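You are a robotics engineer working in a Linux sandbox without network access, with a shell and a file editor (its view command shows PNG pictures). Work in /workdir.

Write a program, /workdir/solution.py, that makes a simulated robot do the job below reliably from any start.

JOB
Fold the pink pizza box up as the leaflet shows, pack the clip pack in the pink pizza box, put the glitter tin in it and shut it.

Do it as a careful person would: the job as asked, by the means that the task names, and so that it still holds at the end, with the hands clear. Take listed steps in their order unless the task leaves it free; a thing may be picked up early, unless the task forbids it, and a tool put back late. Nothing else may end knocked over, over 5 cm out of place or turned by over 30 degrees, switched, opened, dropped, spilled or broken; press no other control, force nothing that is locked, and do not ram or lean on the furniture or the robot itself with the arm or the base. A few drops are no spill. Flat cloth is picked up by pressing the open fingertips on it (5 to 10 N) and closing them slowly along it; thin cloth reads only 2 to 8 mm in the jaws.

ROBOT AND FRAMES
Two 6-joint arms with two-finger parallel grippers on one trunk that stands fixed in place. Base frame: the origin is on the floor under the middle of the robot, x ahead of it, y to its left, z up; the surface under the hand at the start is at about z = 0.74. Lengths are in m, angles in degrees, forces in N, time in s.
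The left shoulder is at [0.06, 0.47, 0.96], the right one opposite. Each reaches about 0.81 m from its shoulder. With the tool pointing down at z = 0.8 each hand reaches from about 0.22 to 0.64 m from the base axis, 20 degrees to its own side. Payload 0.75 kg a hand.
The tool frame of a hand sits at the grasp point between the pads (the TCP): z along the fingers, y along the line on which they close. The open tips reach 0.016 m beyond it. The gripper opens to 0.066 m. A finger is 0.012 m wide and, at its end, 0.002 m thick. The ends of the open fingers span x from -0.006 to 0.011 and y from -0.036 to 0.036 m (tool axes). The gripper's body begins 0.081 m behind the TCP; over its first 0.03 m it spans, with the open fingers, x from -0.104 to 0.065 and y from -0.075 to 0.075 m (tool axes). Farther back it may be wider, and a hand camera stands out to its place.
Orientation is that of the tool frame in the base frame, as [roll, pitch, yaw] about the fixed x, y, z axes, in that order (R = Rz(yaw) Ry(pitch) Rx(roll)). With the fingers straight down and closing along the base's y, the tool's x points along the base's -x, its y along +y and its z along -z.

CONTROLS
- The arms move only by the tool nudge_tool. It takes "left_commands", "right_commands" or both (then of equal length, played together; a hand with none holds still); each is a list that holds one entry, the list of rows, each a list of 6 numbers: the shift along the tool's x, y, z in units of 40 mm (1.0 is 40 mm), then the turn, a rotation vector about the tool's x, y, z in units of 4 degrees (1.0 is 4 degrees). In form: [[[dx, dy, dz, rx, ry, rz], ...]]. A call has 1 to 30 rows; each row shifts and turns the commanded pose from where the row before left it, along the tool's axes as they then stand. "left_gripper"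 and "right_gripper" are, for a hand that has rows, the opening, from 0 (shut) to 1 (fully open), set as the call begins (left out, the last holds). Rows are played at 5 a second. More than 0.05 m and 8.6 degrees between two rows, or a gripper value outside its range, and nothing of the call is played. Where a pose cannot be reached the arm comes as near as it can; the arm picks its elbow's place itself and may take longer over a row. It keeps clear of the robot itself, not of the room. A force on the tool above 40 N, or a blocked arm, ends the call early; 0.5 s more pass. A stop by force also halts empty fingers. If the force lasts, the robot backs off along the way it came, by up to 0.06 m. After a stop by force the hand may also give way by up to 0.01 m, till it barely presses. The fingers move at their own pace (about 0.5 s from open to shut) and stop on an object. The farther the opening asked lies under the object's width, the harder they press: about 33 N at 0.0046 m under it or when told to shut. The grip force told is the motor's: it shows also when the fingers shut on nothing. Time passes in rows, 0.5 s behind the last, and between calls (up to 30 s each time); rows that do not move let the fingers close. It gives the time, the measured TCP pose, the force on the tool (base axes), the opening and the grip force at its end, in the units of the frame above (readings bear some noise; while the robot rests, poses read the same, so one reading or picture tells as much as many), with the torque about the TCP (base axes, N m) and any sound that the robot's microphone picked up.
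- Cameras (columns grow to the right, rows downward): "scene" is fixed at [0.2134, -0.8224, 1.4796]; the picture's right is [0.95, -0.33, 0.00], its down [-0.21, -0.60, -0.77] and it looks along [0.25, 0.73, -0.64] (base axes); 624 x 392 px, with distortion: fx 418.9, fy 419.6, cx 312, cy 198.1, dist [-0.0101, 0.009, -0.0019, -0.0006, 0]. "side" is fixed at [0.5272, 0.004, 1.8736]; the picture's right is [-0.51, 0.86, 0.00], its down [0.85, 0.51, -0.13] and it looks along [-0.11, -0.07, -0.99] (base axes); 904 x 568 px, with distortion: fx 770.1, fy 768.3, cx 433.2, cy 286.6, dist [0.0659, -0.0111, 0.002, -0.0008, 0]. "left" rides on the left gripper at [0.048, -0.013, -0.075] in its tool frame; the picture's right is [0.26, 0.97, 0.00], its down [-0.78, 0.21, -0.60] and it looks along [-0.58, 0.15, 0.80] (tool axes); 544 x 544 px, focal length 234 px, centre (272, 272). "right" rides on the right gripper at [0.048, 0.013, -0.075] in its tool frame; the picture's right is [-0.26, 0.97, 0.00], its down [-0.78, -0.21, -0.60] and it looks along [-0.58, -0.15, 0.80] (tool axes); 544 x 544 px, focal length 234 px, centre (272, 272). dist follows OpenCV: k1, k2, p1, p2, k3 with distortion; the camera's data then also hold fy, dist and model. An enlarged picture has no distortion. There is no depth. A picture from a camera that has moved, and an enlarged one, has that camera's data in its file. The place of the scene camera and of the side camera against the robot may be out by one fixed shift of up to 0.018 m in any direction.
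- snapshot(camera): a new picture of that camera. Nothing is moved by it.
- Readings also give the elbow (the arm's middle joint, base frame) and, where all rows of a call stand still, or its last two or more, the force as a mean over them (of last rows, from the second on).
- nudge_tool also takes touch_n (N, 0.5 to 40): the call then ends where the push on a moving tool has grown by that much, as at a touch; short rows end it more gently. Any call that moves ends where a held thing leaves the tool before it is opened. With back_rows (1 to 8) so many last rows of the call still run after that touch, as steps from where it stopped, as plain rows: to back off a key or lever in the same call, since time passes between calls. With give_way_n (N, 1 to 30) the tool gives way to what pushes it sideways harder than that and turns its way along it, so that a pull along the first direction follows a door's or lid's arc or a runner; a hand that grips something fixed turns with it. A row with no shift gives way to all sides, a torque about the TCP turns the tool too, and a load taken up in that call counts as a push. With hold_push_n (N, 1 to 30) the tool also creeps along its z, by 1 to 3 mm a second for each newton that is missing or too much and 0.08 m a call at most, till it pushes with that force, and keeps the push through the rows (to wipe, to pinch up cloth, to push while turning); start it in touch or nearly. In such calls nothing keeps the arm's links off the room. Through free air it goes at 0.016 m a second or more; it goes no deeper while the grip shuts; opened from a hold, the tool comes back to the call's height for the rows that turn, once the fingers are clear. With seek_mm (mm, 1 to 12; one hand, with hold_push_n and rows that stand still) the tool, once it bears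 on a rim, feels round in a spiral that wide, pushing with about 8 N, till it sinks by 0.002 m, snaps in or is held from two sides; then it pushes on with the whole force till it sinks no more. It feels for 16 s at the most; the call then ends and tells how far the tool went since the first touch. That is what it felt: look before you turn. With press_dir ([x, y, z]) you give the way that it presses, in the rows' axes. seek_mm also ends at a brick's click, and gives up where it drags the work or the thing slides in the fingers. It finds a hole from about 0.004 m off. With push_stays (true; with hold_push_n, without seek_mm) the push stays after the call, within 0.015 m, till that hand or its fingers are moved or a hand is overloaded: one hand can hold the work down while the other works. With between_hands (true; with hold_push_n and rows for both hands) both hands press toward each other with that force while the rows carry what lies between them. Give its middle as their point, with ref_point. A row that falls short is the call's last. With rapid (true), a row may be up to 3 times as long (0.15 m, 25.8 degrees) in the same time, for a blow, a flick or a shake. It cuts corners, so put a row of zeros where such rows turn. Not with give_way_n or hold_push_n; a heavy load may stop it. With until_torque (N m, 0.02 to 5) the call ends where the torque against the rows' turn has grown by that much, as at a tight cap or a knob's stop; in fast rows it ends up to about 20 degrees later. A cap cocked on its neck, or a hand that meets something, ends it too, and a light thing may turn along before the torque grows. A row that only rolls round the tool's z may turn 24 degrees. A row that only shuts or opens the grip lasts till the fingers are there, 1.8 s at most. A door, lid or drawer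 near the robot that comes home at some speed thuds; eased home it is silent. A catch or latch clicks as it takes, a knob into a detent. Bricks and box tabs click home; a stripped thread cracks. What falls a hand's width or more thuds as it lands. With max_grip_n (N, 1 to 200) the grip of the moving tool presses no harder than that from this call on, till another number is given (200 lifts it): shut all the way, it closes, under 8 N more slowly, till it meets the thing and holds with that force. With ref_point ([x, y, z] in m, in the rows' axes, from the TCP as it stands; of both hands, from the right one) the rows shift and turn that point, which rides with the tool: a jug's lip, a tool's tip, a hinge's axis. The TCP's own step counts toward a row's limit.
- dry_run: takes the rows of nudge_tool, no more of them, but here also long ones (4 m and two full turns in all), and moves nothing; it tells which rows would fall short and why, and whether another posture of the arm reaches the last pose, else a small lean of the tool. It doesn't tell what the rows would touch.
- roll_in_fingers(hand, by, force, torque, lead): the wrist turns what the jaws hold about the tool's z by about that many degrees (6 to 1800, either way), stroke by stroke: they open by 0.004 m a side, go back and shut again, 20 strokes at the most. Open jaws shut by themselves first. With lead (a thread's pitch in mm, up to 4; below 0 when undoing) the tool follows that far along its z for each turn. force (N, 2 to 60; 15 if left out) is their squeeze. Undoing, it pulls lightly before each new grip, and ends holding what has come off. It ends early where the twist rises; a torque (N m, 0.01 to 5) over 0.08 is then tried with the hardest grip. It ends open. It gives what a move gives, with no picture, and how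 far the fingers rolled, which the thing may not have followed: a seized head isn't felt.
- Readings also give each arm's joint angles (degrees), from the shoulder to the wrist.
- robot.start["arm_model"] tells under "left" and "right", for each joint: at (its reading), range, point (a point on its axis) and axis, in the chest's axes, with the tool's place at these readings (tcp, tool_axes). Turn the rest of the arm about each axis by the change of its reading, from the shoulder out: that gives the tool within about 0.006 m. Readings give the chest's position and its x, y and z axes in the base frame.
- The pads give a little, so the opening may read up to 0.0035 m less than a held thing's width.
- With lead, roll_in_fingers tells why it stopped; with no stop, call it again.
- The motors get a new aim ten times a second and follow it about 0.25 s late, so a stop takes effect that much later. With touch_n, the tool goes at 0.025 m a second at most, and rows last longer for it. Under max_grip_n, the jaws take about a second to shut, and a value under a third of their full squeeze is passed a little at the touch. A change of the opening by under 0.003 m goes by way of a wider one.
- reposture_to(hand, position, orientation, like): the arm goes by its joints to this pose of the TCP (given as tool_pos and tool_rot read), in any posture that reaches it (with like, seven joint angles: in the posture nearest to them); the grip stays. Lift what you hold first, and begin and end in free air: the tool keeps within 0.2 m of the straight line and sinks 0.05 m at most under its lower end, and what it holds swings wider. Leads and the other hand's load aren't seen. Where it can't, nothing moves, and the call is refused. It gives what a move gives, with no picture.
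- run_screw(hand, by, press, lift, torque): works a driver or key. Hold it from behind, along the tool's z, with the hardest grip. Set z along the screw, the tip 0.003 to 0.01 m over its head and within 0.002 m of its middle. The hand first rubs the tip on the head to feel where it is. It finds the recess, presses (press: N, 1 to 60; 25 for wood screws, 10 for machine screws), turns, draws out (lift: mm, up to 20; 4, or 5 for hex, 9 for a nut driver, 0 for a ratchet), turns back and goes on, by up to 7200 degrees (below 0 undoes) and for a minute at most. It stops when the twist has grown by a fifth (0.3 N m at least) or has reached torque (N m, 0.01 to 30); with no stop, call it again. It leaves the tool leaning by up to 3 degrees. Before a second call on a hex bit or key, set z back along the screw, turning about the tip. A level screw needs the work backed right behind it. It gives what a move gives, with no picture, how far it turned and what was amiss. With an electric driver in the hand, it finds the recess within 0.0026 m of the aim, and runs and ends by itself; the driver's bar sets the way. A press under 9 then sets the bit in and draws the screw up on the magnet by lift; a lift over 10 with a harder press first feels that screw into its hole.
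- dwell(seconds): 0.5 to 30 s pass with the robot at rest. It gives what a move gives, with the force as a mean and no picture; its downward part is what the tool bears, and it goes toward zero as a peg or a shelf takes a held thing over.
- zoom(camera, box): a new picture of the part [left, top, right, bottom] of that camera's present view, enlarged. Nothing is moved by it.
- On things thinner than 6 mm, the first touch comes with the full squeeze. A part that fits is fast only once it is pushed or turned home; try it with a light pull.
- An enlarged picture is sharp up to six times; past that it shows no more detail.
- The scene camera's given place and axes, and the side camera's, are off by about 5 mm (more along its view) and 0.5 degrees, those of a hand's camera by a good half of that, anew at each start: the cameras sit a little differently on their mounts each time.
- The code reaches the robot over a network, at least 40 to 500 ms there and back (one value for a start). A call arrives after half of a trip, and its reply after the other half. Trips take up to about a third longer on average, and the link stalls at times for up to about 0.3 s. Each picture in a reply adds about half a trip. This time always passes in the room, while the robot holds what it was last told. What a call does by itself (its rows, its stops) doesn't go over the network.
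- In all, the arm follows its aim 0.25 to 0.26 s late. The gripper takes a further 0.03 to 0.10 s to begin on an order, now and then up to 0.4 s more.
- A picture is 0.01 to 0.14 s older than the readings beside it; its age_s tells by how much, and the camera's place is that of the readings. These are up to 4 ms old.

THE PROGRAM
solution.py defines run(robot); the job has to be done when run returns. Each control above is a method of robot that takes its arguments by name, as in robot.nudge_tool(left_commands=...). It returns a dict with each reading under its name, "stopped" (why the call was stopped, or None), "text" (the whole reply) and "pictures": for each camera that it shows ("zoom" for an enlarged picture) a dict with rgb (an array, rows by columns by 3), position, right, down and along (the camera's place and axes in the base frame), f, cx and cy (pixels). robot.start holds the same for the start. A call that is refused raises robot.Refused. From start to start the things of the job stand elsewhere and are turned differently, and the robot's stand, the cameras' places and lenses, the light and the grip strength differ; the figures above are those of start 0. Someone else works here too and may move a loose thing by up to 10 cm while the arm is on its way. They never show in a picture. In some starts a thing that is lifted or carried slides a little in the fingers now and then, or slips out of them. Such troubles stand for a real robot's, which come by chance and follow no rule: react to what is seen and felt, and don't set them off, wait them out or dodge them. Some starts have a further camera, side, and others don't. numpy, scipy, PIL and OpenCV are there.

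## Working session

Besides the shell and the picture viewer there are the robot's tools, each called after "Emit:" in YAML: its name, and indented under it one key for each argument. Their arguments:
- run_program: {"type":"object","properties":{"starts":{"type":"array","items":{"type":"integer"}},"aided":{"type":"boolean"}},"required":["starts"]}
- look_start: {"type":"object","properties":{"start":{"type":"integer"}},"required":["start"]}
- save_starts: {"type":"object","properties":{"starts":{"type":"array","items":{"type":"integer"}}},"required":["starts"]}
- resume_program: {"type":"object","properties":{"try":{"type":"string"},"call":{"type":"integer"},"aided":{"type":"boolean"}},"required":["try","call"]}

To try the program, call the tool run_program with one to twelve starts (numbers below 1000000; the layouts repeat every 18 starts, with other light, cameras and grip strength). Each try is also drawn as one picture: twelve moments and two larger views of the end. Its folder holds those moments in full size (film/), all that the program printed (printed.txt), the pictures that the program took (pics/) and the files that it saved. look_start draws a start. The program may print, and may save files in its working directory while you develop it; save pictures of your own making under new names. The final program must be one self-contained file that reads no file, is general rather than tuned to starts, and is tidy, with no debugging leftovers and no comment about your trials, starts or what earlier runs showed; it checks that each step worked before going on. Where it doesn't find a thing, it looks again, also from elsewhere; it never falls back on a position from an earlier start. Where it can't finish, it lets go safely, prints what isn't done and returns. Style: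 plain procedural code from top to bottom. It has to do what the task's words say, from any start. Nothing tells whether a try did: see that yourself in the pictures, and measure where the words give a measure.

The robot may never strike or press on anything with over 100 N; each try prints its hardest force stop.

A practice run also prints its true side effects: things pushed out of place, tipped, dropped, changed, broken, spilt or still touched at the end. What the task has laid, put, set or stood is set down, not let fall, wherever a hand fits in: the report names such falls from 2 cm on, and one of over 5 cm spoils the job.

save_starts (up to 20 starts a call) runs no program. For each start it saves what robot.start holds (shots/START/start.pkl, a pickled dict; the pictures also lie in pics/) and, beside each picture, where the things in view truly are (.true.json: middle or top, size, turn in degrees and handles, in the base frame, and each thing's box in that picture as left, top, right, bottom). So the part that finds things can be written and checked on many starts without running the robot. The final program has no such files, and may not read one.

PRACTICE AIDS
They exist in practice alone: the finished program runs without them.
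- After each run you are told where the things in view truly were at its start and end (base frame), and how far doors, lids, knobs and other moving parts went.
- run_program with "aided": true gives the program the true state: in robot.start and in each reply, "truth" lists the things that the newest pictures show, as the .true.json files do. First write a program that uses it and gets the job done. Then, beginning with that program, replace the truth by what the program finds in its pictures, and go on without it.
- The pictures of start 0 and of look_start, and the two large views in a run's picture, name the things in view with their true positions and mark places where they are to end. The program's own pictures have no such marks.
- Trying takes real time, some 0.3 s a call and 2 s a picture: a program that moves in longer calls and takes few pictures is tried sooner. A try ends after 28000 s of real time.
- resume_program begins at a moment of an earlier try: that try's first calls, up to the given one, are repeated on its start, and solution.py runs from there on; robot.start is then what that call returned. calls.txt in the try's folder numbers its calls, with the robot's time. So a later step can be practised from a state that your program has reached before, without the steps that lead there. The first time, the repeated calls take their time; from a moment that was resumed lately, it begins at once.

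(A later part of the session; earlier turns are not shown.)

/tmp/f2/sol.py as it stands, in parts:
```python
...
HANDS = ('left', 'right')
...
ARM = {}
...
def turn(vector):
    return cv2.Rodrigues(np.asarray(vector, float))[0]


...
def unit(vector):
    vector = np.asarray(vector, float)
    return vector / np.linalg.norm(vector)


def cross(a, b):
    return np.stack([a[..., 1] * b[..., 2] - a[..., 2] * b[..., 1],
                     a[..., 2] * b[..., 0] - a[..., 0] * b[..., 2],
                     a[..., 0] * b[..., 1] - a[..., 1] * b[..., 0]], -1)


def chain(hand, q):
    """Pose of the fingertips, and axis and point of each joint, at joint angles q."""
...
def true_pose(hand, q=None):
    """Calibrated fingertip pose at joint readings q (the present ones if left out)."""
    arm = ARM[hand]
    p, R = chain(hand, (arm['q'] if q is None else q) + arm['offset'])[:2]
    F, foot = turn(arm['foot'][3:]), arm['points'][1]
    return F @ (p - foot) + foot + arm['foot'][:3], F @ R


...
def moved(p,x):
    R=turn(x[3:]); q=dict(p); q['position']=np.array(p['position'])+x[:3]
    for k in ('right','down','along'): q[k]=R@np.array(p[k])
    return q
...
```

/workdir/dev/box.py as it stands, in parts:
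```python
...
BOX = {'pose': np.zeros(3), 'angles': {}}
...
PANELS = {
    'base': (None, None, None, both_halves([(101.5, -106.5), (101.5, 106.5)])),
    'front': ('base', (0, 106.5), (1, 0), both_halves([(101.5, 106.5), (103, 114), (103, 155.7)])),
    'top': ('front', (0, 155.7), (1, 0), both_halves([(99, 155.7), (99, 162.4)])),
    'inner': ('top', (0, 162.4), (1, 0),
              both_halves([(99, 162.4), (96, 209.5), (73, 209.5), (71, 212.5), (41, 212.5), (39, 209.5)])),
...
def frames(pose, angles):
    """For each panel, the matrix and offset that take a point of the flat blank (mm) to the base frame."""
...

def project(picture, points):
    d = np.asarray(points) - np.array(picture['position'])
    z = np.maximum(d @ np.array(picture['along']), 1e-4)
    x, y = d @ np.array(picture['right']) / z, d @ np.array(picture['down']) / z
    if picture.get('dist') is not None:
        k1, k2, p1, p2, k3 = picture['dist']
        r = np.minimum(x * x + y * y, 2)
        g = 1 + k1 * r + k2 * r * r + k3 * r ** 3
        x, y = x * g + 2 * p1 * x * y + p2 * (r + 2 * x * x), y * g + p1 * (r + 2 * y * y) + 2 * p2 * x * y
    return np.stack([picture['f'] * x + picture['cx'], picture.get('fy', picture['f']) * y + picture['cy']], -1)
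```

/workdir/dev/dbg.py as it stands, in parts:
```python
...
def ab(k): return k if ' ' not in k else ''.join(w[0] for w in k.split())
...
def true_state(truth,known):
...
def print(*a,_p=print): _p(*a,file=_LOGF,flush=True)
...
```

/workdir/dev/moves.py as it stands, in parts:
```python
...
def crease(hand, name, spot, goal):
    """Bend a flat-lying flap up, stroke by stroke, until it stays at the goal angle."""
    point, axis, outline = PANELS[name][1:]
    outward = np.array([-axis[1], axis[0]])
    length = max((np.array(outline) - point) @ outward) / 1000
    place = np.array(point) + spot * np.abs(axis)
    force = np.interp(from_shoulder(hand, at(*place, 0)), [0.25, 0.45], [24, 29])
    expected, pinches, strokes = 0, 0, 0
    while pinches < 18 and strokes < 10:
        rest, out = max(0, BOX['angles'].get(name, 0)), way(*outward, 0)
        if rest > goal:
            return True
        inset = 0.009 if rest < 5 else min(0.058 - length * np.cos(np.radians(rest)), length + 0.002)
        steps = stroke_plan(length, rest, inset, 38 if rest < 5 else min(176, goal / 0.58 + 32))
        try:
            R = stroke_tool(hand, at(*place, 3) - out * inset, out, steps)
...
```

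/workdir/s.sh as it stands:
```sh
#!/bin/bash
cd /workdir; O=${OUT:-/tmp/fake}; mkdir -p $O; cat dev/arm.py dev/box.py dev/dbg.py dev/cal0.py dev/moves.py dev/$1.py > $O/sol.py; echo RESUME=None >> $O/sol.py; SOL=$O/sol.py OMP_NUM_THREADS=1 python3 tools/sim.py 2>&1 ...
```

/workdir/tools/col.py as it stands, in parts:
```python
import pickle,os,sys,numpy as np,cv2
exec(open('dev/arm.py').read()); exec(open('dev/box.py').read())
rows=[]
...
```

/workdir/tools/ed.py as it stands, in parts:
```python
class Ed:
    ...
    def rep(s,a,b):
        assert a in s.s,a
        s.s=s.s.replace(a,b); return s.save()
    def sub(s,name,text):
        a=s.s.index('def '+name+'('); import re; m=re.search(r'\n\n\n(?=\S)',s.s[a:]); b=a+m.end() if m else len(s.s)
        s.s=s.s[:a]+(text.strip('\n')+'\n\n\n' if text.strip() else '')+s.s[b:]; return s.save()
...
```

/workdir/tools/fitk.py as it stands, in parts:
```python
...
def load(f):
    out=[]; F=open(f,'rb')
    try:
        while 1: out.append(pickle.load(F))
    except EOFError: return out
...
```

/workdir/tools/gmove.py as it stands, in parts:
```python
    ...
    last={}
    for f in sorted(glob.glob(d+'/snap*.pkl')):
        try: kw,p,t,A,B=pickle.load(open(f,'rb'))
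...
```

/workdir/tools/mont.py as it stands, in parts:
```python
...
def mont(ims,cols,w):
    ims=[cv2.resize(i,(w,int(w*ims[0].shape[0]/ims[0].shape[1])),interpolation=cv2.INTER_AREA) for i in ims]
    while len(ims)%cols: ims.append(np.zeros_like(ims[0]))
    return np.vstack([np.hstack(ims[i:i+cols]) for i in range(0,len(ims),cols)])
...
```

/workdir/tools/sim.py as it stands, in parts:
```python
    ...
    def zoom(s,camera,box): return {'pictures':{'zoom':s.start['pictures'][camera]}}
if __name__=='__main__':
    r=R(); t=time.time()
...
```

View /workdir/view/a.png

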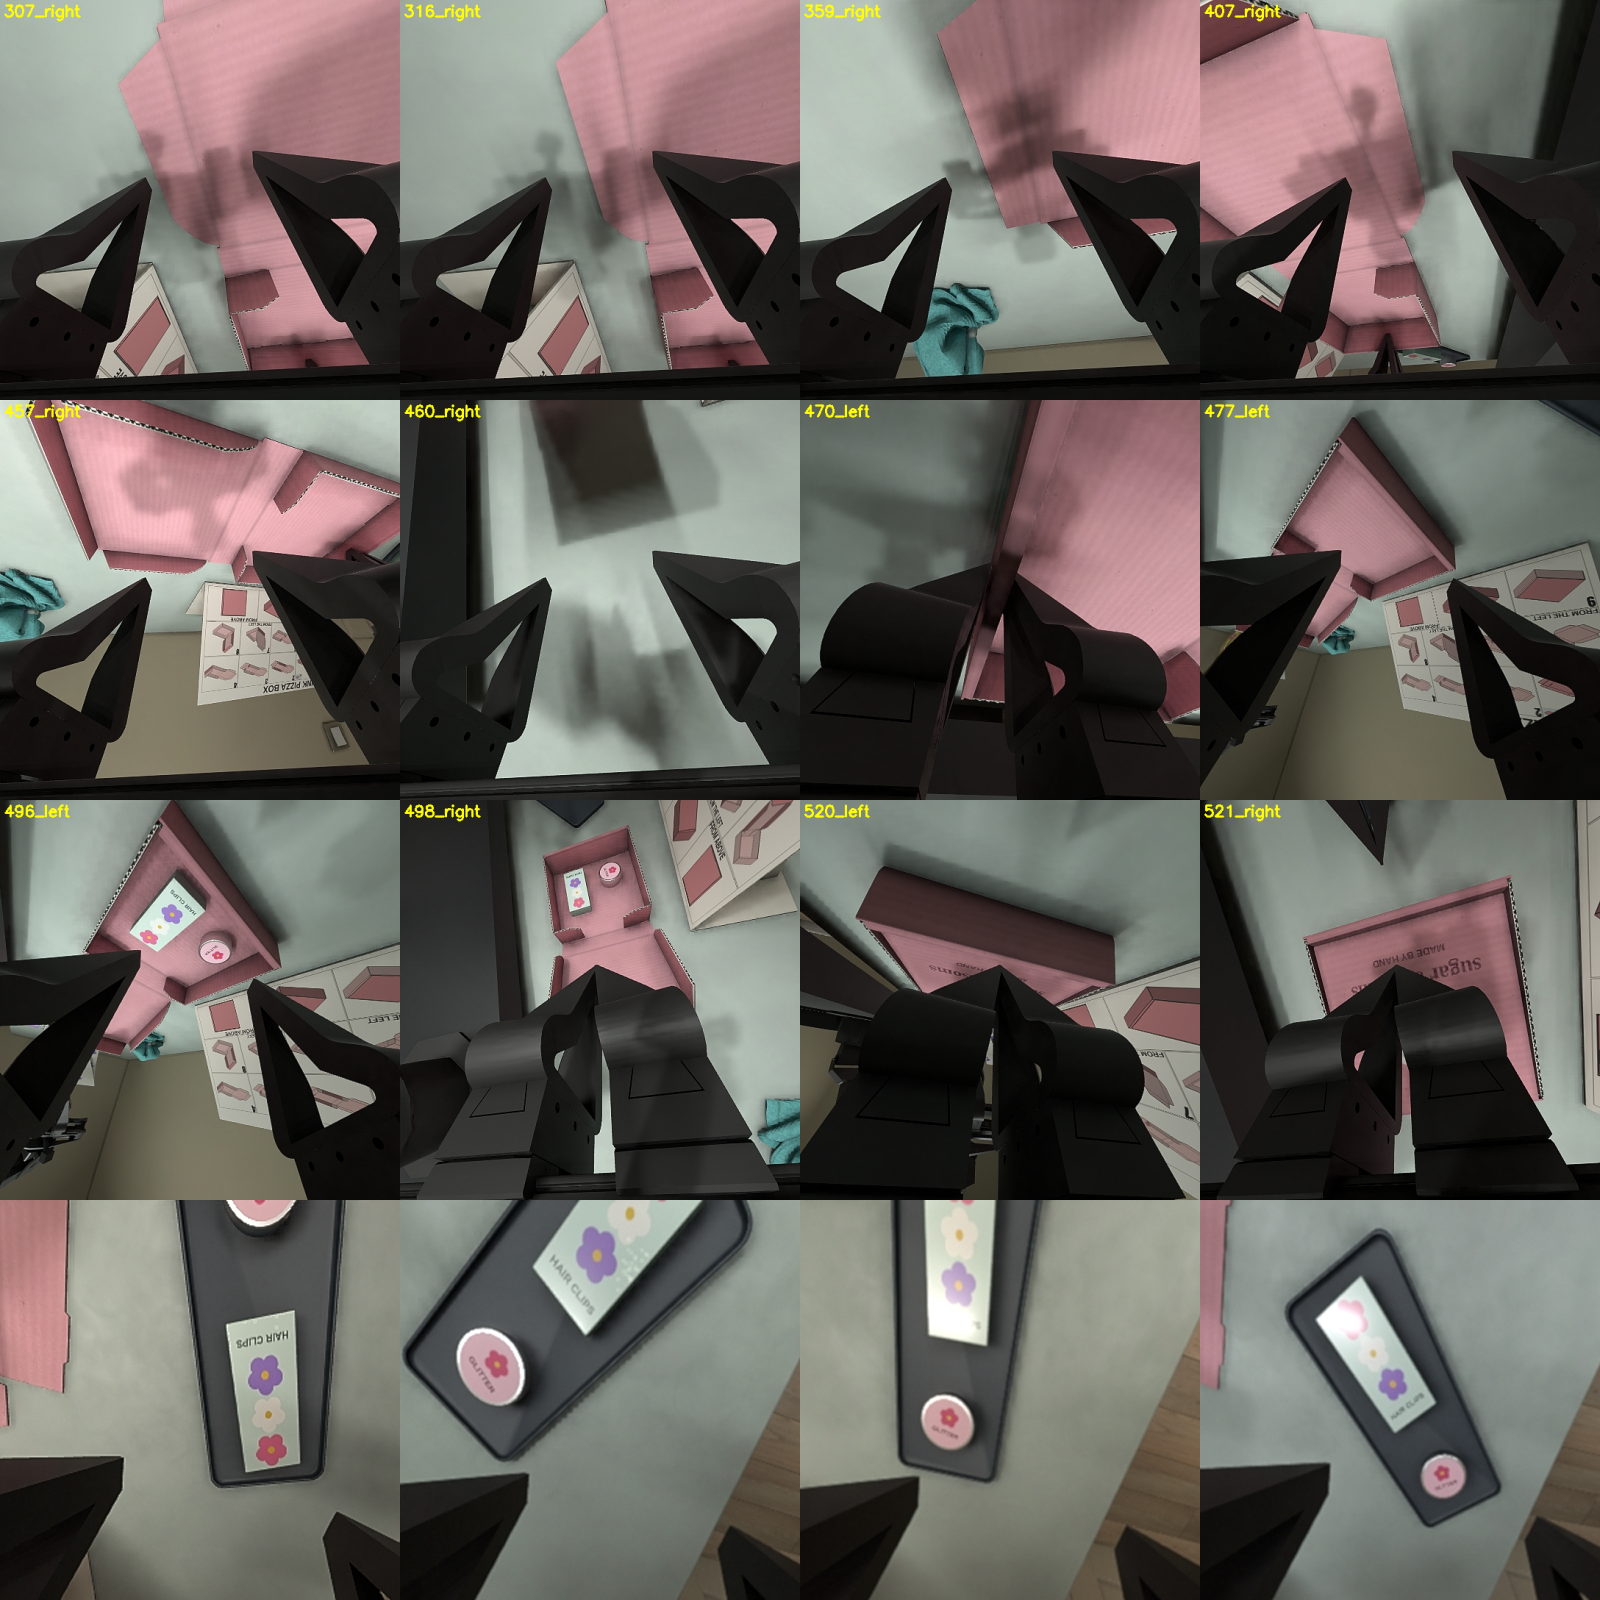

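```bash
cd /workdir && python3 - <<'E'
import re
s=open('dev/box.py').read()
s=s[:s.index('def project(')].rstrip()+'\n'
open('dev/box.py','w').write(s)
E
cat > dev/see.py <<'E'


def card_shapes():
    """Each panel as a convex solid (planes, and which of them are pink) and as points along its outline (mm)."""
    outlines = {name: np.array(panel[3], np.float32) for name, panel in PANELS.items()}
    solids, borders = {}, {}

    def sides(outline):
        sense = np.sign(cv2.contourArea(outline, True))
        return [(a, b, sense * unit([b[1] - a[1], a[0] - b[0], 0])) for a, b in zip(outline, np.roll(outline, -1, 0))]

    for name, outline in outlines.items():
        planes, points = [(0, 0, 1, 3, True), (0, 0, -1, 0, True)], []
        for a, b, out in sides(cv2.convexHull(outline[outline[:, 1] < 211])[:, 0]):
            beyond = tuple(map(float, (a + b) / 2 + out[:2] * 0.5))
            hinge = any(cv2.pointPolygonTest(outlines[other], beyond, False) > 0 for other in outlines if other != name)
            planes.append((*out, out[:2] @ a, hinge))
        for a, b, out in sides(outline):
            length = np.linalg.norm(b - a)
            if length > 8:
                points += [(*(a + (b - a) * s / length), 0, *out) for s in np.linspace(3, length - 3, int(length / 6) + 1)]
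        solids[name], borders[name] = np.array(planes, float), np.array(points, float)
    return solids, borders


SOLIDS, BORDERS = card_shapes()


def camera_pose(hand, shot):
    """Calibrated place and axes (right, down and along, as columns) of the camera that took a picture."""
    (p, R), (p2, R2), mount = chain(hand, shot['q'])[:2], true_pose(hand, shot['q']), ARM[hand]['mount']
    axes = np.column_stack([shot[key] for key in ('right', 'down', 'along')])
    return p2 + R2 @ (R.T @ (shot['position'] - p) + mount[:3]), R2 @ turn(mount[3:]) @ R.T @ axes


def develop(hand, picture):
    """A picture with its camera's pose and three layers: pinkness, brightness and what the black arms hide."""
    shot = dict(picture, q=ARM[hand]['q'].copy(), hand=hand)
    rgb = cv2.GaussianBlur(np.asarray(picture['rgb'], np.float32), (0, 0), 0.6)
    pink, light = rgb @ np.float32([0.6, -1, 0.4]), rgb.mean(2) + 10
    dark = np.uint8((light < 0.42 * np.percentile(light, 75)) & (pink < 0.12 * light))
    hidden = cv2.dilate(cv2.morphologyEx(dark, cv2.MORPH_OPEN, np.ones((7, 7))), np.ones((3, 3)))
    shot.update(layers=np.dstack([pink, light, 1 - np.float32(hidden)]), camera=camera_pose(hand, shot))
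    return shot


def project(shot, camera, points):
    seen = (points - camera[0]) @ camera[1]
    return shot['f'] * seen[..., :2] / np.maximum(seen[..., 2:], 1e-4) + [shot['cx'] - 0.5, shot['cy'] - 0.5]


def sample(image, pixels):
    return cv2.remap(image, np.float32(pixels.clip(-9, 9999)), None, cv2.INTER_LINEAR)


def cast(placed, origin, rays):
    """How far each ray goes till it meets the card, and whether it meets pink there and not a cut edge."""
    depth, pink = np.full(len(rays), np.inf), np.zeros(len(rays), bool)
    for name, (M, t) in placed.items():
        normals = SOLIDS[name][:, :3] @ M.T * 1e6
        slope = normals @ rays.T + 1e-9
        reach = (SOLIDS[name][:, 3] - normals @ (origin - t))[:, None] / slope
        entries = np.where(slope < 0, reach, -np.inf)
        first = entries.max(0)
        hit = (first > 0) & (first < np.minimum(depth, np.where(slope > 0, reach, np.inf).min(0)))
        depth[hit], pink[hit] = first[hit], SOLIDS[name][entries[:, hit].argmax(0), 4] > 0
    return depth, pink


def outline_in(shot, camera, placed, names):
    """Points where pink card should end in a picture: their panel, flat place, pixel and the way out of the pink."""
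    panel, flat, points, outs, alongs = [], [], [], [], []
    for name in names:
        M, t = placed[name]
        border = BORDERS[name][:, :3] + [0, 0, 3 * ((camera[0] - t) @ M[:, 2] > 1.5e-6)]
        panel.append(np.full(len(border), list(PANELS).index(name)))
        flat.append(border)
        points.append(border @ M.T + t)
        outs.append(BORDERS[name][:, 3:] @ M.T)
        alongs.append(cross(outs[-1], M[:, 2]))
    panel, flat, points, outs, alongs = map(np.concatenate, (panel, flat, points, outs, alongs))
    pixels, rays = project(shot, camera, points), points - camera[0]
    distance = np.linalg.norm(rays, axis=1)
    aside = cross(rays, alongs)
    aside *= (np.sign((aside * outs).sum(1)) * (rays @ camera[1][:, 2]) ** 2 / distance
              / shot['f'] / (np.linalg.norm(aside, axis=1) + 1e-12))[:, None]
    keep = np.flatnonzero(sample(shot['layers'], pixels[None])[0, :, 2] > 0.99)
    depth, pink = cast(placed, camera[0], np.vstack([rays[keep] + aside[keep] * k for k in (-0.3, -3, 1.2, 2.6)]))
    depth, pink = depth.reshape(4, -1), pink.reshape(4, -1)
    keep = keep[(depth[0] > 1 - 0.004 / distance[keep]) & pink[1] & ~pink[2] & ~pink[3]]
    tangent = project(shot, camera, points[keep] + alongs[keep] * 100) - pixels[keep]
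    normal = tangent[:, ::-1] * [1, -1]
    normal *= (np.sign((normal * (project(shot, camera, points[keep] + aside[keep]) - pixels[keep])).sum(1))
               / (np.linalg.norm(normal, axis=1) + 1e-12))[:, None]
    return panel[keep], flat[keep], pixels[keep], normal


def find_edges(shot, pixels, normals, span):
    """Along each normal, the offset of the best step from pink to anything else, and whether there is one."""
    if not len(pixels):
        return np.zeros(0), np.zeros(0, bool)
    offsets = np.arange(-span - 3, span + 3.1, 0.5)
    pink, light, clear = np.moveaxis(sample(shot['layers'], pixels[:, None] + normals[:, None] * offsets[:, None]), 2, 0)
    tint = pink / (light + 1)
    inside, outside = tint[:, 1:-11], np.minimum(tint[:, 9:-3], tint[:, 11:-1])
    fall = pink[:, 4:-8] - pink[:, 8:-4]
    good = (inside > 0.045) & (outside < np.minimum(0.6 * inside, 0.14)) & (clear[:, 12:] > 0.5) & (fall > 0.2 * pink[:, 1:-11])
    best = np.argmax(good * fall / (1 + (offsets[6:-6] / span) ** 2), 1).clip(1, fall.shape[1] - 2)
    before, peak, after = (fall[np.arange(len(best)), best + k] for k in (-1, 0, 1))
    fine = np.clip((before - after) / np.minimum(before - 2 * peak + after, -1e-3), -2, 2) / 4
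    return offsets[6:-6][best] + fine, good[np.arange(len(best)), best]


def fit(shot, pose, angles, spread, spans, start=None, skip=()):
    """Match the box to a picture. The unknowns are changes of its pose (3), of the camera (6) and of the hinges."""
    hinges = list(PANELS)[1:]

    def state(x):
        changed = {name: angles.get(name, 0) + change for name, change in zip(hinges, x[9:])}
        return pose + x[:3], changed, (shot['camera'][0] + x[3:6], turn(x[6:9]) @ shot['camera'][1])

    def pixels_at(x):
        here, changed, camera = state(x)
        M, t = (np.array(part)[panel] for part in zip(*frames(here, changed).values()))
        return project(shot, camera, np.einsum('nij,nj->ni', M, flat) + t)

    x = np.zeros(len(spread)) if start is None else start.copy()
    for span in spans:
        here, changed, camera = state(x)
        panel, flat, pixels, normals = outline_in(shot, camera, frames(here, changed), [n for n in PANELS if n not in skip])
        offsets, found = find_edges(shot, pixels, normals, span)
        J = np.column_stack([((pixels_at(x + step * 1e-3) - pixels) * normals).sum(1) * 1e3 for step in np.diag(spread)])
        change = np.zeros(len(x))
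        for scale in np.geomspace(span / 2, max(0.6, span / 6), 8):
            weights = found / (1 + ((offsets - J @ change) / scale) ** 2) ** 2 / max(1.5, span / 2) ** 2
            H = (J.T * weights) @ J + np.eye(len(x))
            change = np.linalg.solve(H, (J.T * weights) @ offsets - x / spread)
        x += change * spread
    matched = found & (np.abs(offsets - J @ change) < 1.5)
    here, changed, camera = state(x)
    return {'x': x, 'pose': here, 'angles': changed, 'camera': camera, 'covariance': np.linalg.inv(H) * np.outer(spread, spread),
            'matched': np.bincount(panel[matched], minlength=len(PANELS)), 'expected': np.bincount(panel, minlength=len(PANELS))}


def family(name):
    """A panel and all that hang on it."""
    return [name] + [member for child in PANELS if PANELS[child][0] == name for member in family(child)]


def scan(shot, seen, name, candidates):
    """The angle of one hinge at which the outline of what hangs on it matches the picture best."""
    scores = []
    for angle in candidates:
        placed = frames(seen['pose'], {**seen['angles'], name: angle})
        offsets, found = find_edges(shot, *outline_in(shot, seen['camera'], placed, family(name))[2:], 4)
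        scores.append(np.sum(found / (1 + (offsets / 2) ** 2) - 0.25))
    return candidates[int(np.argmax(scores))]


def track(shot, loose, slack):
    """Fit the box as last seen to a picture; loose gives the range of the hinges that may have moved."""
    angles = dict(BOX['angles'])
    spread = np.r_[slack, slack, 4 * slack, [0.0007] * 3, [0.003] * 3,
                   [15 if name in loose else 2.0 if angles.get(name, 0) > 3 else 0.4 for name in list(PANELS)[1:]]]
    span = 8 + 1500 * slack
    seen = fit(shot, BOX['pose'], angles, spread, (span, span / 2, 5), skip=[member for name in loose for member in family(name)])
    for name, (low, high) in loose.items():
        angles[name] = seen['angles'][name] = scan(shot, seen, name, np.arange(low, high + 1, 3.0))
        seen['x'][8 + list(PANELS).index(name)] = 0
    return fit(shot, BOX['pose'], angles, spread, (8, 5, 3, 3), start=seen['x'])
E
cat > tools/trk.py <<'E'
import pickle,glob,sys,os,time,builtins
os.chdir('/tmp'); W='/workdir/'
for f in ('arm','box','see'): exec(open(W+'dev/%s.py'%f).read())
RESUME=None; exec(open(W+'dev/dbg.py').read()); print=builtins.print
def draw(shot,seen,name):
    im=cv2.resize(shot['rgb'][...,::-1].copy(),None,fx=2,fy=2); pl,fl,px,n=outline_in(shot,seen['camera'],frames(seen['pose'],seen['angles']),list(PANELS)); o,f=find_edges(shot,px,n,3)
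    for p,a,b in zip(px,o,f): cv2.circle(im,tuple(np.round((p*2+.5)*16).astype(int).tolist()),24,(0,255,0) if b and abs(a)<1.5 else (255,0,0),-1,cv2.LINE_AA,4)
    cv2.putText(im,name,(5,30),0,1,(0,255,255),2); return im
if __name__=='__main__':
  rng=np.random.default_rng(0); ims=[]; want=sys.argv[2:]
  for d in sorted(glob.glob(W+'runs/'+sys.argv[1])):
    for f in sorted(glob.glob(d+'/snap*.pkl')):
        kw,pics,truth,A,B=pickle.load(open(f,'rb')); h=kw['camera']
        if h not in HANDS or int(f[-7:-4])<27 or A[h]['width']<.06 or (want and f[-7:-4] not in want): continue
        ARM.update(A); p,a=true_state(truth,B['angles'])
        if p is None: continue
        loose={k:((0,100) if k not in('top','inner','lid') else (0,100)) for k in PANELS if abs(a.get(k,0)-B['angles'].get(k,0))>5}
        BOX['pose']=B['pose']+rng.normal(size=3)*[.002,.002,.005]; BOX['angles']=dict(B['angles'])
        if len(loose)>1:
            for k in loose: BOX['angles'][k]=a[k]+rng.normal()*3; loose[k]=(BOX['angles'][k]-12,BOX['angles'][k]+12)
        t=time.time(); shot=develop(h,pics[h]); s=track(shot,loose,.005); sd=np.sqrt(np.diag(s['covariance'])); N=list(PANELS)
        e=s['pose']-p
        print(d[-2:],f[-7:-4],h[0],'%3d/%3d'%(s['matched'].sum(),s['expected'].sum()),'e %.1f %.1f %.1f sd %.1f %.1f'%(e[0]*1e3,e[1]*1e3,np.degrees(e[2]),sd[0]*1e3,sd[1]*1e3),' '.join('%s %.0f%+.1f~%.1f'%(ab(k),a.get(k,0),s['angles'][k]-a.get(k,0),sd[8+N.index(k)]) for k in N[1:] if k in loose or abs(s['angles'][k]-a.get(k,0))>2.5),'%.1fs'%(time.time()-t) if want else '')
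        if want: ims.append(draw(shot,s,f[-7:-4]))
  if ims:
    sys.path.insert(0,W+'tools'); from mont import mont; cv2.imwrite(W+'view/a.png',mont(ims,min(2,len(ims)),900))
E
time python3 tools/trk.py 034_start2
```

```text
t2 033 r 107/114 e -0.4 -0.5 0.0 sd 0.9 1.2  
t2 041 r  93/101 e -0.2 -0.5 0.0 sd 0.9 1.6 far 18-0.6~1.6 
t2 049 r  92/ 99 e -0.1 -0.6 0.0 sd 0.9 1.0 far 31-0.2~0.9 
t2 059 r  78/ 80 e -0.1 -1.4 0.0 sd 1.1 2.8 far 70-0.2~1.0 
t2 070 r  78/ 79 e -0.5 -0.8 -0.0 sd 1.0 2.5 far 83-0.6~0.4 ffe -6+1.4~15.0 fbe -6-1.6~1.1 
t2 080 r  77/ 92 e -0.1 -0.9 0.1 sd 1.2 2.6  
t2 087 r 114/122 e 0.2 0.1 0.1 sd 0.9 2.0  
t2 095 r 112/117 e 0.7 0.4 0.1 sd 1.0 2.5 near 16-0.5~1.3 
t2 103 r 107/113 e 0.4 0.2 0.1 sd 1.0 2.6 near 29-0.2~0.8 
t2 111 r  96/ 99 e 0.1 -0.7 0.0 sd 1.1 2.7 near 40+0.3~1.2 
t2 122 r  34/ 36 e -2.2 -1.0 -0.6 sd 2.5 3.0 near 75+3.4~15.0 
t2 134 r  97/ 99 e -0.1 0.5 -0.1 sd 1.2 2.3 near 81+0.3~1.1 
t2 146 r 134/138 e 0.7 0.0 -0.0 sd 0.9 1.0 near 89-0.3~0.4 nfe -27+0.2~0.8 nbe -27-0.3~1.0 
t2 149 l 194/199 e 0.8 0.5 0.1 sd 1.2 0.9  
t2 156 l 164/172 e 1.0 -0.0 0.0 sd 1.2 0.9  
t2 167 l 177/180 e 0.4 0.3 0.0 sd 1.2 0.9 nfe 89-0.5~1.2 
t2 173 l 156/159 e 0.7 0.3 0.0 sd 1.3 0.9 far 90-0.3~0.8 
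t2 181 l 153/155 e 0.5 -0.1 -0.0 sd 1.2 0.9 ffe 86+15.3~14.4 
t2 196 r  64/ 78 e 0.1 -0.3 0.1 sd 1.3 2.9 front 36+1.5~1.0 far 83-0.1~1.3 
t2 204 l 174/177 e 0.8 -0.2 0.0 sd 1.1 1.2  
t2 233 l 160/168 e 0.6 -1.3 0.0 sd 1.1 1.0 front 90-0.4~1.9 top 78+12.3~10.2 inner 101-1.6~11.0 far 89-0.7~1.1 ffe 90-3.6~2.0 
t2 243 r 223/224 e 0.7 0.4 -0.1 sd 1.1 1.1  
t2 254 r 218/219 e 1.2 0.9 -0.0 sd 1.1 1.2  
t2 265 r 202/203 e 0.9 0.3 -0.1 sd 1.2 1.1  
t2 267 r  80/ 81 e -0.6 -0.1 0.0 sd 1.4 1.1  
t2 276 r  74/ 74 e -0.3 -0.2 -0.0 sd 1.3 1.1 fw 8-1.9~3.2 
t2 284 r  56/ 57 e -0.6 -0.1 0.0 sd 1.3 1.0 fw 29-0.4~2.1 
t2 293 r  53/ 54 e -1.1 -0.2 0.3 sd 1.3 1.0 fw 58+0.1~0.8 
t2 305 r  74/ 77 e 0.0 -0.0 -0.1 sd 1.4 1.1 fw 92-0.7~1.0 
t2 308 r  63/ 64 e -0.3 0.7 0.1 sd 1.8 0.9  
t2 316 r  59/ 59 e -0.0 0.2 0.1 sd 1.8 0.9 flap 18+0.8~2.1 
t2 325 r  57/ 57 e 0.4 0.1 0.1 sd 1.7 1.0 flap 45+1.2~1.5 
t2 337 r  48/ 49 e -1.5 -0.2 0.1 sd 2.5 1.0 flap 84+0.8~1.0 
t2 342 r 186/189 e 1.5 0.3 -0.0 sd 1.2 1.1  
t2 344 r 102/105 e 0.5 0.2 0.1 sd 1.3 0.9  
t2 353 r 139/146 e 0.7 0.9 0.1 sd 1.2 0.9  
t2 362 r 142/147 e 0.8 0.8 -0.0 sd 1.2 0.9  
t2 372 r 144/150 e 0.5 0.2 0.1 sd 1.2 0.9 nw 14-0.6~1.4 
t2 381 r 121/130 e 0.6 0.8 0.0 sd 1.3 0.9 nw 33+0.2~1.0 
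t2 393 r 117/147 e 0.5 -4.0 -0.0 sd 1.3 5.0 nw 73+30.8~10.1 
t2 405 r 119/121 e 0.5 0.6 -0.0 sd 1.3 0.9 nw 94-0.3~0.4 
t2 410 r 231/235 e 1.1 0.9 -0.0 sd 1.2 1.1  
t2 413 r   0/  0 e -0.2 -17.2 1.6 sd 5.0 5.0 back 74-44.4~15.0 
t2 430 l 174/176 e 1.0 -0.5 0.3 sd 1.1 1.0  
t2 447 l 173/173 e 0.3 -0.7 0.2 sd 1.0 1.0  
real	0m22.756s
user	0m22.129s
sys	0m0.263s
```

```bash
cd /workdir
PYTHONPATH=tools python3 - <<'E'
from ed import Ed
Ed('dev/see.py').sub('outline_in','''def outline_in(shot, camera, placed, names):
    """Points where pink card should end in a picture: their panel, flat place, pixel and the way out of the pink."""
    panel, flat, points, alongs = [], [], [], []
    for name in names:
        M, t = placed[name]
        for level in (0, 3):
            panel.append(np.full(len(BORDERS[name]), list(PANELS).index(name)))
            flat.append(BORDERS[name][:, :3] + [0, 0, level])
            points.append(flat[-1] @ M.T + t)
            alongs.append(BORDERS[name][:, 3:] @ M.T)
    panel, flat, points, alongs = map(np.concatenate, (panel, flat, points, alongs))
    pixels = project(shot, camera, points)
    keep = sample(shot['layers'], pixels[None])[0, :, 2] > 0.99
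    panel, flat, points, alongs, pixels = panel[keep], flat[keep], points[keep], alongs[keep], pixels[keep]
    normals = (project(shot, camera, points + alongs) - pixels)[:, ::-1] * [1, -1]
    normals /= np.linalg.norm(normals, axis=1)[:, None] + 1e-12
    probes = np.vstack([pixels + normals * k - [shot['cx'] - 0.5, shot['cy'] - 0.5] for k in (-2.2, -0.4, 0.4, 2.2)])
    depth, pink = cast(placed, camera[0], np.c_[probes / shot['f'], np.ones(len(probes))] @ camera[1].T)
    depth, pink = depth.reshape(4, -1), pink.reshape(4, -1)
    keep = ((np.abs(depth[1:3].min(0) - (points - camera[0]) @ camera[1][:, 2]) < 0.006)
            & (pink[0] == pink[1]) & (pink[1] != pink[2]) & (pink[2] == pink[3]))
    return panel[keep], flat[keep], pixels[keep], (normals * np.where(pink[0], 1, -1)[:, None])[keep]
''').rep("0, *out) for s","0, *(b - a) / length, 0) for s").rep("for a, b, out in sides(outline):","for a, b, _ in sides(outline):")
E
cat tools/ed.py; time python3 tools/trk.py 034_start2 | awk 'NF>12 || /213|413/' ; grep -h -i -E 'click|sound' runs/03[34]_start*/log.txt | cut -c1-220 | head -12; grep -h caught runs/034_start{2,5,6}/log.txt | cut -c1-80
```

```text
class Ed:
    def __init__(s,f): s.f='/workdir/'+f; s.s=open(s.f).read()
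    def rep(s,a,b):
        assert a in s.s,a
        s.s=s.s.replace(a,b); return s.save()
    def sub(s,name,text):
        a=s.s.index('def '+name+'('); import re; m=re.search(r'\n\n\n(?=\S)',s.s[a:]); b=a+m.end() if m else len(s.s)
        s.s=s.s[:a]+(text.strip('\n')+'\n\n\n' if text.strip() else '')+s.s[b:]; return s.save()
    def save(s): open(s.f,'w').write(s.s); return s
t2 041 r 139/145 e -0.2 -0.4 0.0 sd 0.9 1.4 far 18-0.6~1.6 
t2 049 r  93/ 98 e -0.1 0.0 0.0 sd 0.9 2.5 far 31-0.5~1.0 
t2 059 r  74/ 76 e -0.1 -1.4 0.0 sd 1.1 2.8 far 70-0.2~0.9 
t2 070 r  78/ 85 e -0.5 -0.6 -0.0 sd 0.9 0.9 far 83-0.5~0.4 ffe -6-4.6~15.0 fbe -6-0.6~0.8 
t2 095 r 103/107 e 0.7 0.4 0.1 sd 1.0 2.5 near 16-0.5~1.3 
t2 103 r  95/100 e 0.3 -0.0 0.1 sd 1.1 2.7 near 29-0.0~1.3 
t2 111 r  91/ 94 e 0.3 -0.2 0.0 sd 1.0 1.0 near 40+0.0~1.0 
t2 122 r  63/ 66 e -0.8 -1.6 -0.2 sd 1.2 1.1 near 75+0.8~1.1 
t2 134 r  91/ 94 e -0.0 0.5 -0.1 sd 1.1 2.3 near 81+0.2~0.9 
t2 146 r  92/131 e -3.3 -4.0 -1.7 sd 1.0 1.4 near 89+1.4~0.7 nfe -27-1.5~0.9 nbe -27+10.1~9.2 
t2 149 l 209/213 e 0.9 0.5 0.1 sd 1.1 0.9  
t2 167 l 233/239 e 0.4 0.4 0.0 sd 1.2 0.9 nfe 89+0.4~1.0 
t2 173 l 193/198 e 1.0 0.2 0.0 sd 1.3 0.8 far 90+0.1~0.8 
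t2 181 l 201/203 e 0.5 -0.1 -0.0 sd 1.2 0.9 ffe 86+0.2~1.4 
t2 196 r  68/ 85 e 0.1 -0.5 0.1 sd 1.2 2.9 front 36+1.7~1.1 far 83-0.0~1.1 
t2 233 l 171/174 e 0.5 -1.3 -0.0 sd 1.1 1.0 front 90-0.6~1.9 top 78+13.7~10.2 inner 101-3.0~11.0 far 89-0.6~1.1 ffe 90-3.6~2.0 
t2 276 r 140/140 e -0.5 -0.3 0.0 sd 1.3 1.0 fw 8-0.4~2.9 
t2 284 r 103/104 e -0.9 -0.3 0.1 sd 1.3 1.0 fw 29-0.0~1.4 
t2 293 r 109/111 e -0.9 -0.2 0.2 sd 1.3 0.9 fw 58+0.2~0.7 
t2 305 r 132/142 e -0.1 -0.0 -0.1 sd 1.3 1.1 fw 92-0.8~0.9 
t2 316 r  57/ 58 e -0.0 0.2 0.1 sd 1.8 0.9 flap 18+0.7~2.2 
t2 325 r  57/ 57 e 0.4 0.1 0.1 sd 1.7 1.0 flap 45+1.2~1.5 
t2 337 r  49/ 50 e -1.5 -0.2 0.1 sd 2.5 1.0 flap 84+0.8~1.0 
t2 372 r 253/265 e 0.5 0.1 0.1 sd 1.2 0.9 nw 14-0.3~1.2 
t2 381 r 213/231 e 0.7 0.7 -0.0 sd 1.2 0.9 nw 33+0.2~0.8 
t2 393 r 199/212 e 0.7 0.7 -0.0 sd 1.3 1.0 nw 73+0.0~0.6 
t2 405 r 251/260 e 0.5 0.6 -0.0 sd 1.2 0.8 nw 94-0.4~0.3 
t2 413 r   0/  9 e -0.2 -17.2 1.6 sd 5.0 5.0 back 74-41.4~15.0 
down    t353 l 2,99,13 e2,-4,3 F5,-8,11 w9.2 inner=100 top=81 B340,-107,-1 heard: click, click
down    t282 l 2,98,17 e2,-5,7 F4,-7,12 w9.2 inner=99 top=82 B337,-110,1 heard: click, click
grasp   t336 l -1,105,27 e-1,2,-3 F-1,2,1 w8.5  B331,-103,1 heard: click, click
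down    t415 l 0,99,13 e0,-5,1 F5,-9,4 w9.7 inner=100 top=81 B337,-106,0 heard: click, click
rock-9  t284 l 3,100,19 e3,-2,8 F-5,11,17 w9.9 inner=99 top=81 B337,-109,0 heard: click, click
down    t331 l 1,98,19 e1,-6,8 F4,-8,9 w9.6 inner=101 top=80 B338,-111,0 heard: click, click
down    t335 l -1,100,13 e-1,-4,2 F3,-6,6 w10.0 inner=98 top=82 B339,-107,-1 heard: click, click
caught  t55 r 121,-60,1 e0,0,-2 F19,4,31 w59.3  B369,-98,-3 
caught  t128 r -120,-62,1 e1,-2,-1 F-11,-2,19 w59.5  B403,-185,-5 
caught  t388 r 110,-270,1 e-3,0,-2 F7,-1,35 w50.5  B364,-98,0 
caught  t443 r -2,-374,1 e-2,0,-2 F0,-9,25 w51.9  B359,-101,-2 
caught  t491 r -111,-271,2 e2,-1,-1 F-5,-1,6 w50.3  B404,-105,-1 
caught  t504 r -113,-271,2 e0,-1,-1 F-7,-0,11 w49.8  B406,-104,0 
caught  t516 r -114,-272,2 e-0,-2,-1 F2,-0,19 w45.3  B408,-104,1 
caught  t59 r 120,-61,-0 e-1,-1,-3 F17,4,29 w60.1  B358,-106,5 
caught  t137 r -124,-62,0 e-3,-2,-2 F-9,-1,21 w58.0  B403,-186,-4 
caught  t397 r 112,-269,0 e-1,1,-3 F13,1,26 w50.7  B366,-98,1 
caught  t409 r 113,-269,0 e-2,1,-3 F4,1,29 w47.2  B364,-98,0 
caught  t499 r -2,-375,0 e-2,-0,-3 F-1,-9,27 w51.6  B365,-97,1 
caught  t564 r -115,-272,1 e-3,-2,-2 F-11,-2,21 w50.5 nw=1.6 B408,-103,-1 
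caught  t56 r 122,-59,4 e1,1,1 F17,3,30 w60.6  B311,-75,23 
caught  t143 r -120,-62,3 e1,-2,0 F-12,-4,23 w59.3  B403,-188,-4 
caught  t396 r 113,-270,4 e-0,-0,1 F15,2,28 w51.3  B362,-97,0 
caught  t407 r 116,-271,5 e0,-0,0 F1,-0,0 w56.1  B365,-99,1 
caught  t420 r 114,-269,5 e-0,1,1 F2,1,18 w48.3  B364,-99,0 
caught  t432 r 110,-270,4 e-2,0,1 F10,-0,22 w53.2  B362,-98,-1 
caught  t506 r -1,-373,3 e-1,2,0 F1,-8,16 w51.5  B357,-100,-3 
caught  t568 r -112,-270,3 e1,-0,0 F-14,-3,23 w50.0  B409,-105,1 
real	0m24.184s
user	0m23.915s
sys	0m0.211s
```

```bash
cd /workdir && cat s.sh dev/s4.py dev/s5.py mk.sh; cat tools/fake.py; grep -n "def \|environ" tools/sim.py
```

```text
#!/bin/bash
cd /workdir; O=${OUT:-/tmp/fake}; mkdir -p $O; cat dev/arm.py dev/box.py dev/dbg.py dev/cal0.py dev/moves.py dev/$1.py > $O/sol.py; echo RESUME=None >> $O/sol.py; SOL=$O/sol.py OMP_NUM_THREADS=1 python3 tools/sim.py 2>&1 | tail -${TL:-70}
import os
exec(compile(open("/workdir/dev/job.py").read(),"job.py","exec"))
FR={k:(90,44) for k in('front','top','inner')}; FR.update({'far':(90,84),'near':(90,84),'far front ear':(90,84),'near front ear':(90,84)})
def place():
    w=float(os.environ.get('WING',90))
    WORLD['robot'].r.put([.39,-.12,0],{**FR,'far back ear':87,'near back ear':87,'far wing':w,'near wing':w,'flap':float(os.environ.get('FLAP',94))},True)
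    grasp_front('left',[.39,-.12,0])
def goods(): slide('left',[.39,-.09,0],0); let_go('left',.03,.15); WORLD['robot'].r.m.body('base').mass+=.06; look()
def run(robot): stages(robot,[begin,place,back_up,goods,shut])
FR={k:(90,44) for k in('front','top','inner')}; FR.update({'far':(90,74),'near':(90,74),'far front ear':(90,70),'near front ear':(90,70)})
def place(): WORLD['robot'].r.put([.40,-.13,0],FR,True)
def ears():
    grasp_front('left')
    for s in('far','near'): fold_ear('right',s,-1,165); look('left'); say('seen','left')
    crease('right','far wing',-270,87)
def run(robot): stages(robot,[begin,place,ears])
#!/bin/bash
cd /workdir; cat "$@" > solution.py
if [ -n "$RES" ]; then echo "RESUME='$(base64 -w0 $RES)'" >> solution.py; python3 -c "import pickle;print('resume at call',pickle.load(open('$RES','rb'))[1])"; else echo "RESUME=None" >> solution.py; fi
[ -z "$NOFAKE" ] && python3 tools/fake.py ${ST:-17} 2>&1 | tail -${TL:-25}
# kinematic stand-in: catches reach errors and typos before a real run
import sys,pickle,json,runpy,os,numpy as np
from scipy.spatial.transform import Rotation
n=int(sys.argv[1]) if len(sys.argv)>1 else 17
os.makedirs('/tmp/fake',exist_ok=True); os.chdir('/tmp/fake')
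S={}; exec(compile(open('/workdir/solution.py').read(),'solution.py','exec'),S)
class R:
    fake=True
    class Refused(Exception): pass
    def __init__(s):
        s.start=pickle.load(open(f'/workdir/shots/{n}/start.pkl','rb'))
        s.start['truth']=json.load(open(f'/workdir/shots/{n}/pics/000_side.true.json'))['things']; s.w={'left':.066,'right':.066}; s.t=0; s.calls=0
    def rep(s,**k):
        r=dict(s.start); r.update(stopped=None,text='',time=s.t); s.calls+=1
        for h in S['HANDS']:
            q=k.get(h,S['ARM'][h]['aim']); p,M=S['chain'](h,q)[:2]
            r[h+'_tool_pos']=p-M@S['TIP']; r[h+'_tool_rot']=Rotation.from_matrix(M).as_euler('xyz',degrees=True); r[h+'_joint angles']=np.insert(np.degrees(q),2,0); r[h+'_gripper_width']=s.w[h]
        return r
    def reposture_to(s,hand,position,orientation,like): s.t+=1.5; return s.rep(**{hand:np.radians(np.delete(like,2))})
    def nudge_tool(s,**k):
        for h in S['HANDS']:
            if h+'_commands' in k:
                a=np.array(k[h+'_commands'][0]); m=len(a); f=3 if k.get('rapid') else 1
                assert (np.linalg.norm(a[:,:3],axis=1)*.04).max()<.05*f and (np.linalg.norm(a[:,3:],axis=1)*4).max()<8.6*f,('row too long',h,np.abs(a).max(0))
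            if h+'_gripper' in k: s.w[h]=k[h+'_gripper']*.066+(.01 if k.get('max_grip_n',200)<200 else 0)
        f=sys._getframe()
        while f and f.f_code.co_name!='stroke': f=f.f_back
        if f and k.get('max_grip_n',200)<200: s.w[f.f_locals['hand']]=f.f_locals['steps'][f.f_locals.get('done',0)][2]
        s.t+=m*.2+.7; return s.rep()
    def dwell(s,seconds): s.t+=seconds; return s.rep()
    def snapshot(s,camera): return {'pictures':{camera:s.start['pictures'][camera]}}
    def zoom(s,camera,box): return {'pictures':{'zoom':s.start['pictures'][camera]}}
from scipy.spatial import cKDTree
import cv2,traceback
def grid(x,y,z,d=12):
    g=np.stack(np.meshgrid(*[np.linspace(a,b,int(abs(b-a)/d)+2) for a,b in(x,y,z)]),-1).reshape(-1,3); return g*[1,1,-1]/1000
BODY=np.vstack([grid((-30,25),(-76,76),(88,117)),grid((25,62),(-28,28),(88,112)),grid((-125,-45),(-27,27),(110,155)),grid((-45,32),(-32,32),(117,216))])
def fing(w):
    return np.array([(x,s*y,-b) for b in range(25,90,8) for x in(max(-31,-5-.384*b),0,min(24,5+.22*b)) for y in(w*500+.1*b,w*500+min(26,2+.41*b)) for s in(1,-1)])/1000
PP={}
for k,v in S['PANELS'].items():
    P=np.array(v[3],np.float32); g=np.stack(np.meshgrid(*[np.linspace(a,b,int((b-a)/7)+2) for a,b in zip(P.min(0),P.max(0))]),-1).reshape(-1,2)
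    g=np.array([q for q in g if cv2.pointPolygonTest(P,tuple(map(float,q)),True)>-.1]); PP[k]=np.c_[g,np.full(len(g),1.5)]
WARN={}
def check(qs,ws):
    F=S['frames'](S['BOX']['pose'],S['BOX']['angles']); T=cKDTree(np.vstack([PP[k]@F[k][0].T+F[k][1] for k in PP]))
    where='>'.join('%s:%d'%(f.name,f.lineno) if i==0 else f.name for i,f in enumerate([f for f in traceback.extract_stack() if f.filename=='solution.py' and f.name not in('run','stages','move','follow')][::-1]))
    def warn(k,d,lim):
        if d<lim: WARN[(where,k)]=min(d,WARN.get((where,k),9))
    for i in range(max(map(len,qs.values()))):
        C={}
        for h in S['HANDS']:
            p,M=S['true_pose'](h,qs[h][min(i,len(qs[h])-1)] if h in qs else S['ARM'][h]['aim']); B=BODY@M.T+p; C[h]=np.vstack([B,fing(ws[h])@M.T+p])
            if h in qs:
                warn(h+' table',B[:,2].min()-.74,.028); warn(h+' card',T.query(B)[0].min(),.012)
                warn(h+' robot',np.maximum(C[h][:,0]-.156,C[h][:,2]-.90).min(),.01)
                warn(h+' leaflet',((.53+(C[h][:,2]-.74)*.7-C[h][:,0])*.82).min(),.0)
        warn('hands',cKDTree(C['left']).query(C['right'])[0].min(),.03)
_play,_jump=S['play'],S['jump']
def play(paths,grip=None,*a,**k): check(paths,{**r.w,**(grip or {})}); return _play(paths,grip,*a,**k)
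def jump(h,q): check({h:np.linspace(S['ARM'][h]['aim'],q,15)},r.w); return _jump(h,q)
S['play'],S['jump']=play,jump
import atexit; atexit.register(lambda:[print('  %s %s %.0f'%(k[0],k[1],v*1000)) for k,v in WARN.items()])
r=R(); S['run'](r); print('fake ok t=%.0f calls=%d'%(r.t,r.calls))
4:n=int(os.environ.get('ST',17)); OUT=os.environ.get('OUT','/tmp/fake'); os.makedirs(OUT,exist_ok=True)
5:S={}; exec(compile(open(os.environ.get('SOL','/workdir/solution.py')).read(),os.environ.get('SOL','solution.py'),'exec'),S) if os.chdir(OUT) is None else 0
6:E_=lambda k,d:float(os.environ.get(k,d))
10:def rect(u0,u1,v0,v1): return [(u0,v0),(u1,v0),(u1,v1),(u0,v1)]
14:def build(start,pose):
16:    def mesh(v): meshes.append('<mesh name="m%d" vertex="%s"/>'%(len(meshes),F(v))); return 'm%d'%(len(meshes)-1)
17:    def panel(k):
45:    def __init__(s):
53:    def put(s,pose,angles,locked=False):
59:    def lock(s):
62:    def state(s):
64:    def q(s,h): return s.d.qpos[s.qa[h]]+S['ARM'][h]['at']
65:    def sag(s,h,q):
69:    def force(s,h):
72:    def run(s,paths,T,dt=.2):
90:    def rep(s):
97:    def reposture_to(s,hand,position,orientation,like):
102:    def nudge_tool(s,**k):
115:    def dwell(s,seconds): s.run({},seconds); return s.rep()
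116:    def snapshot(s,camera): return {'pictures':{camera:s.start['pictures'][camera]}}
117:    def zoom(s,camera,box): return {'pictures':{'zoom':s.start['pictures'][camera]}}
```

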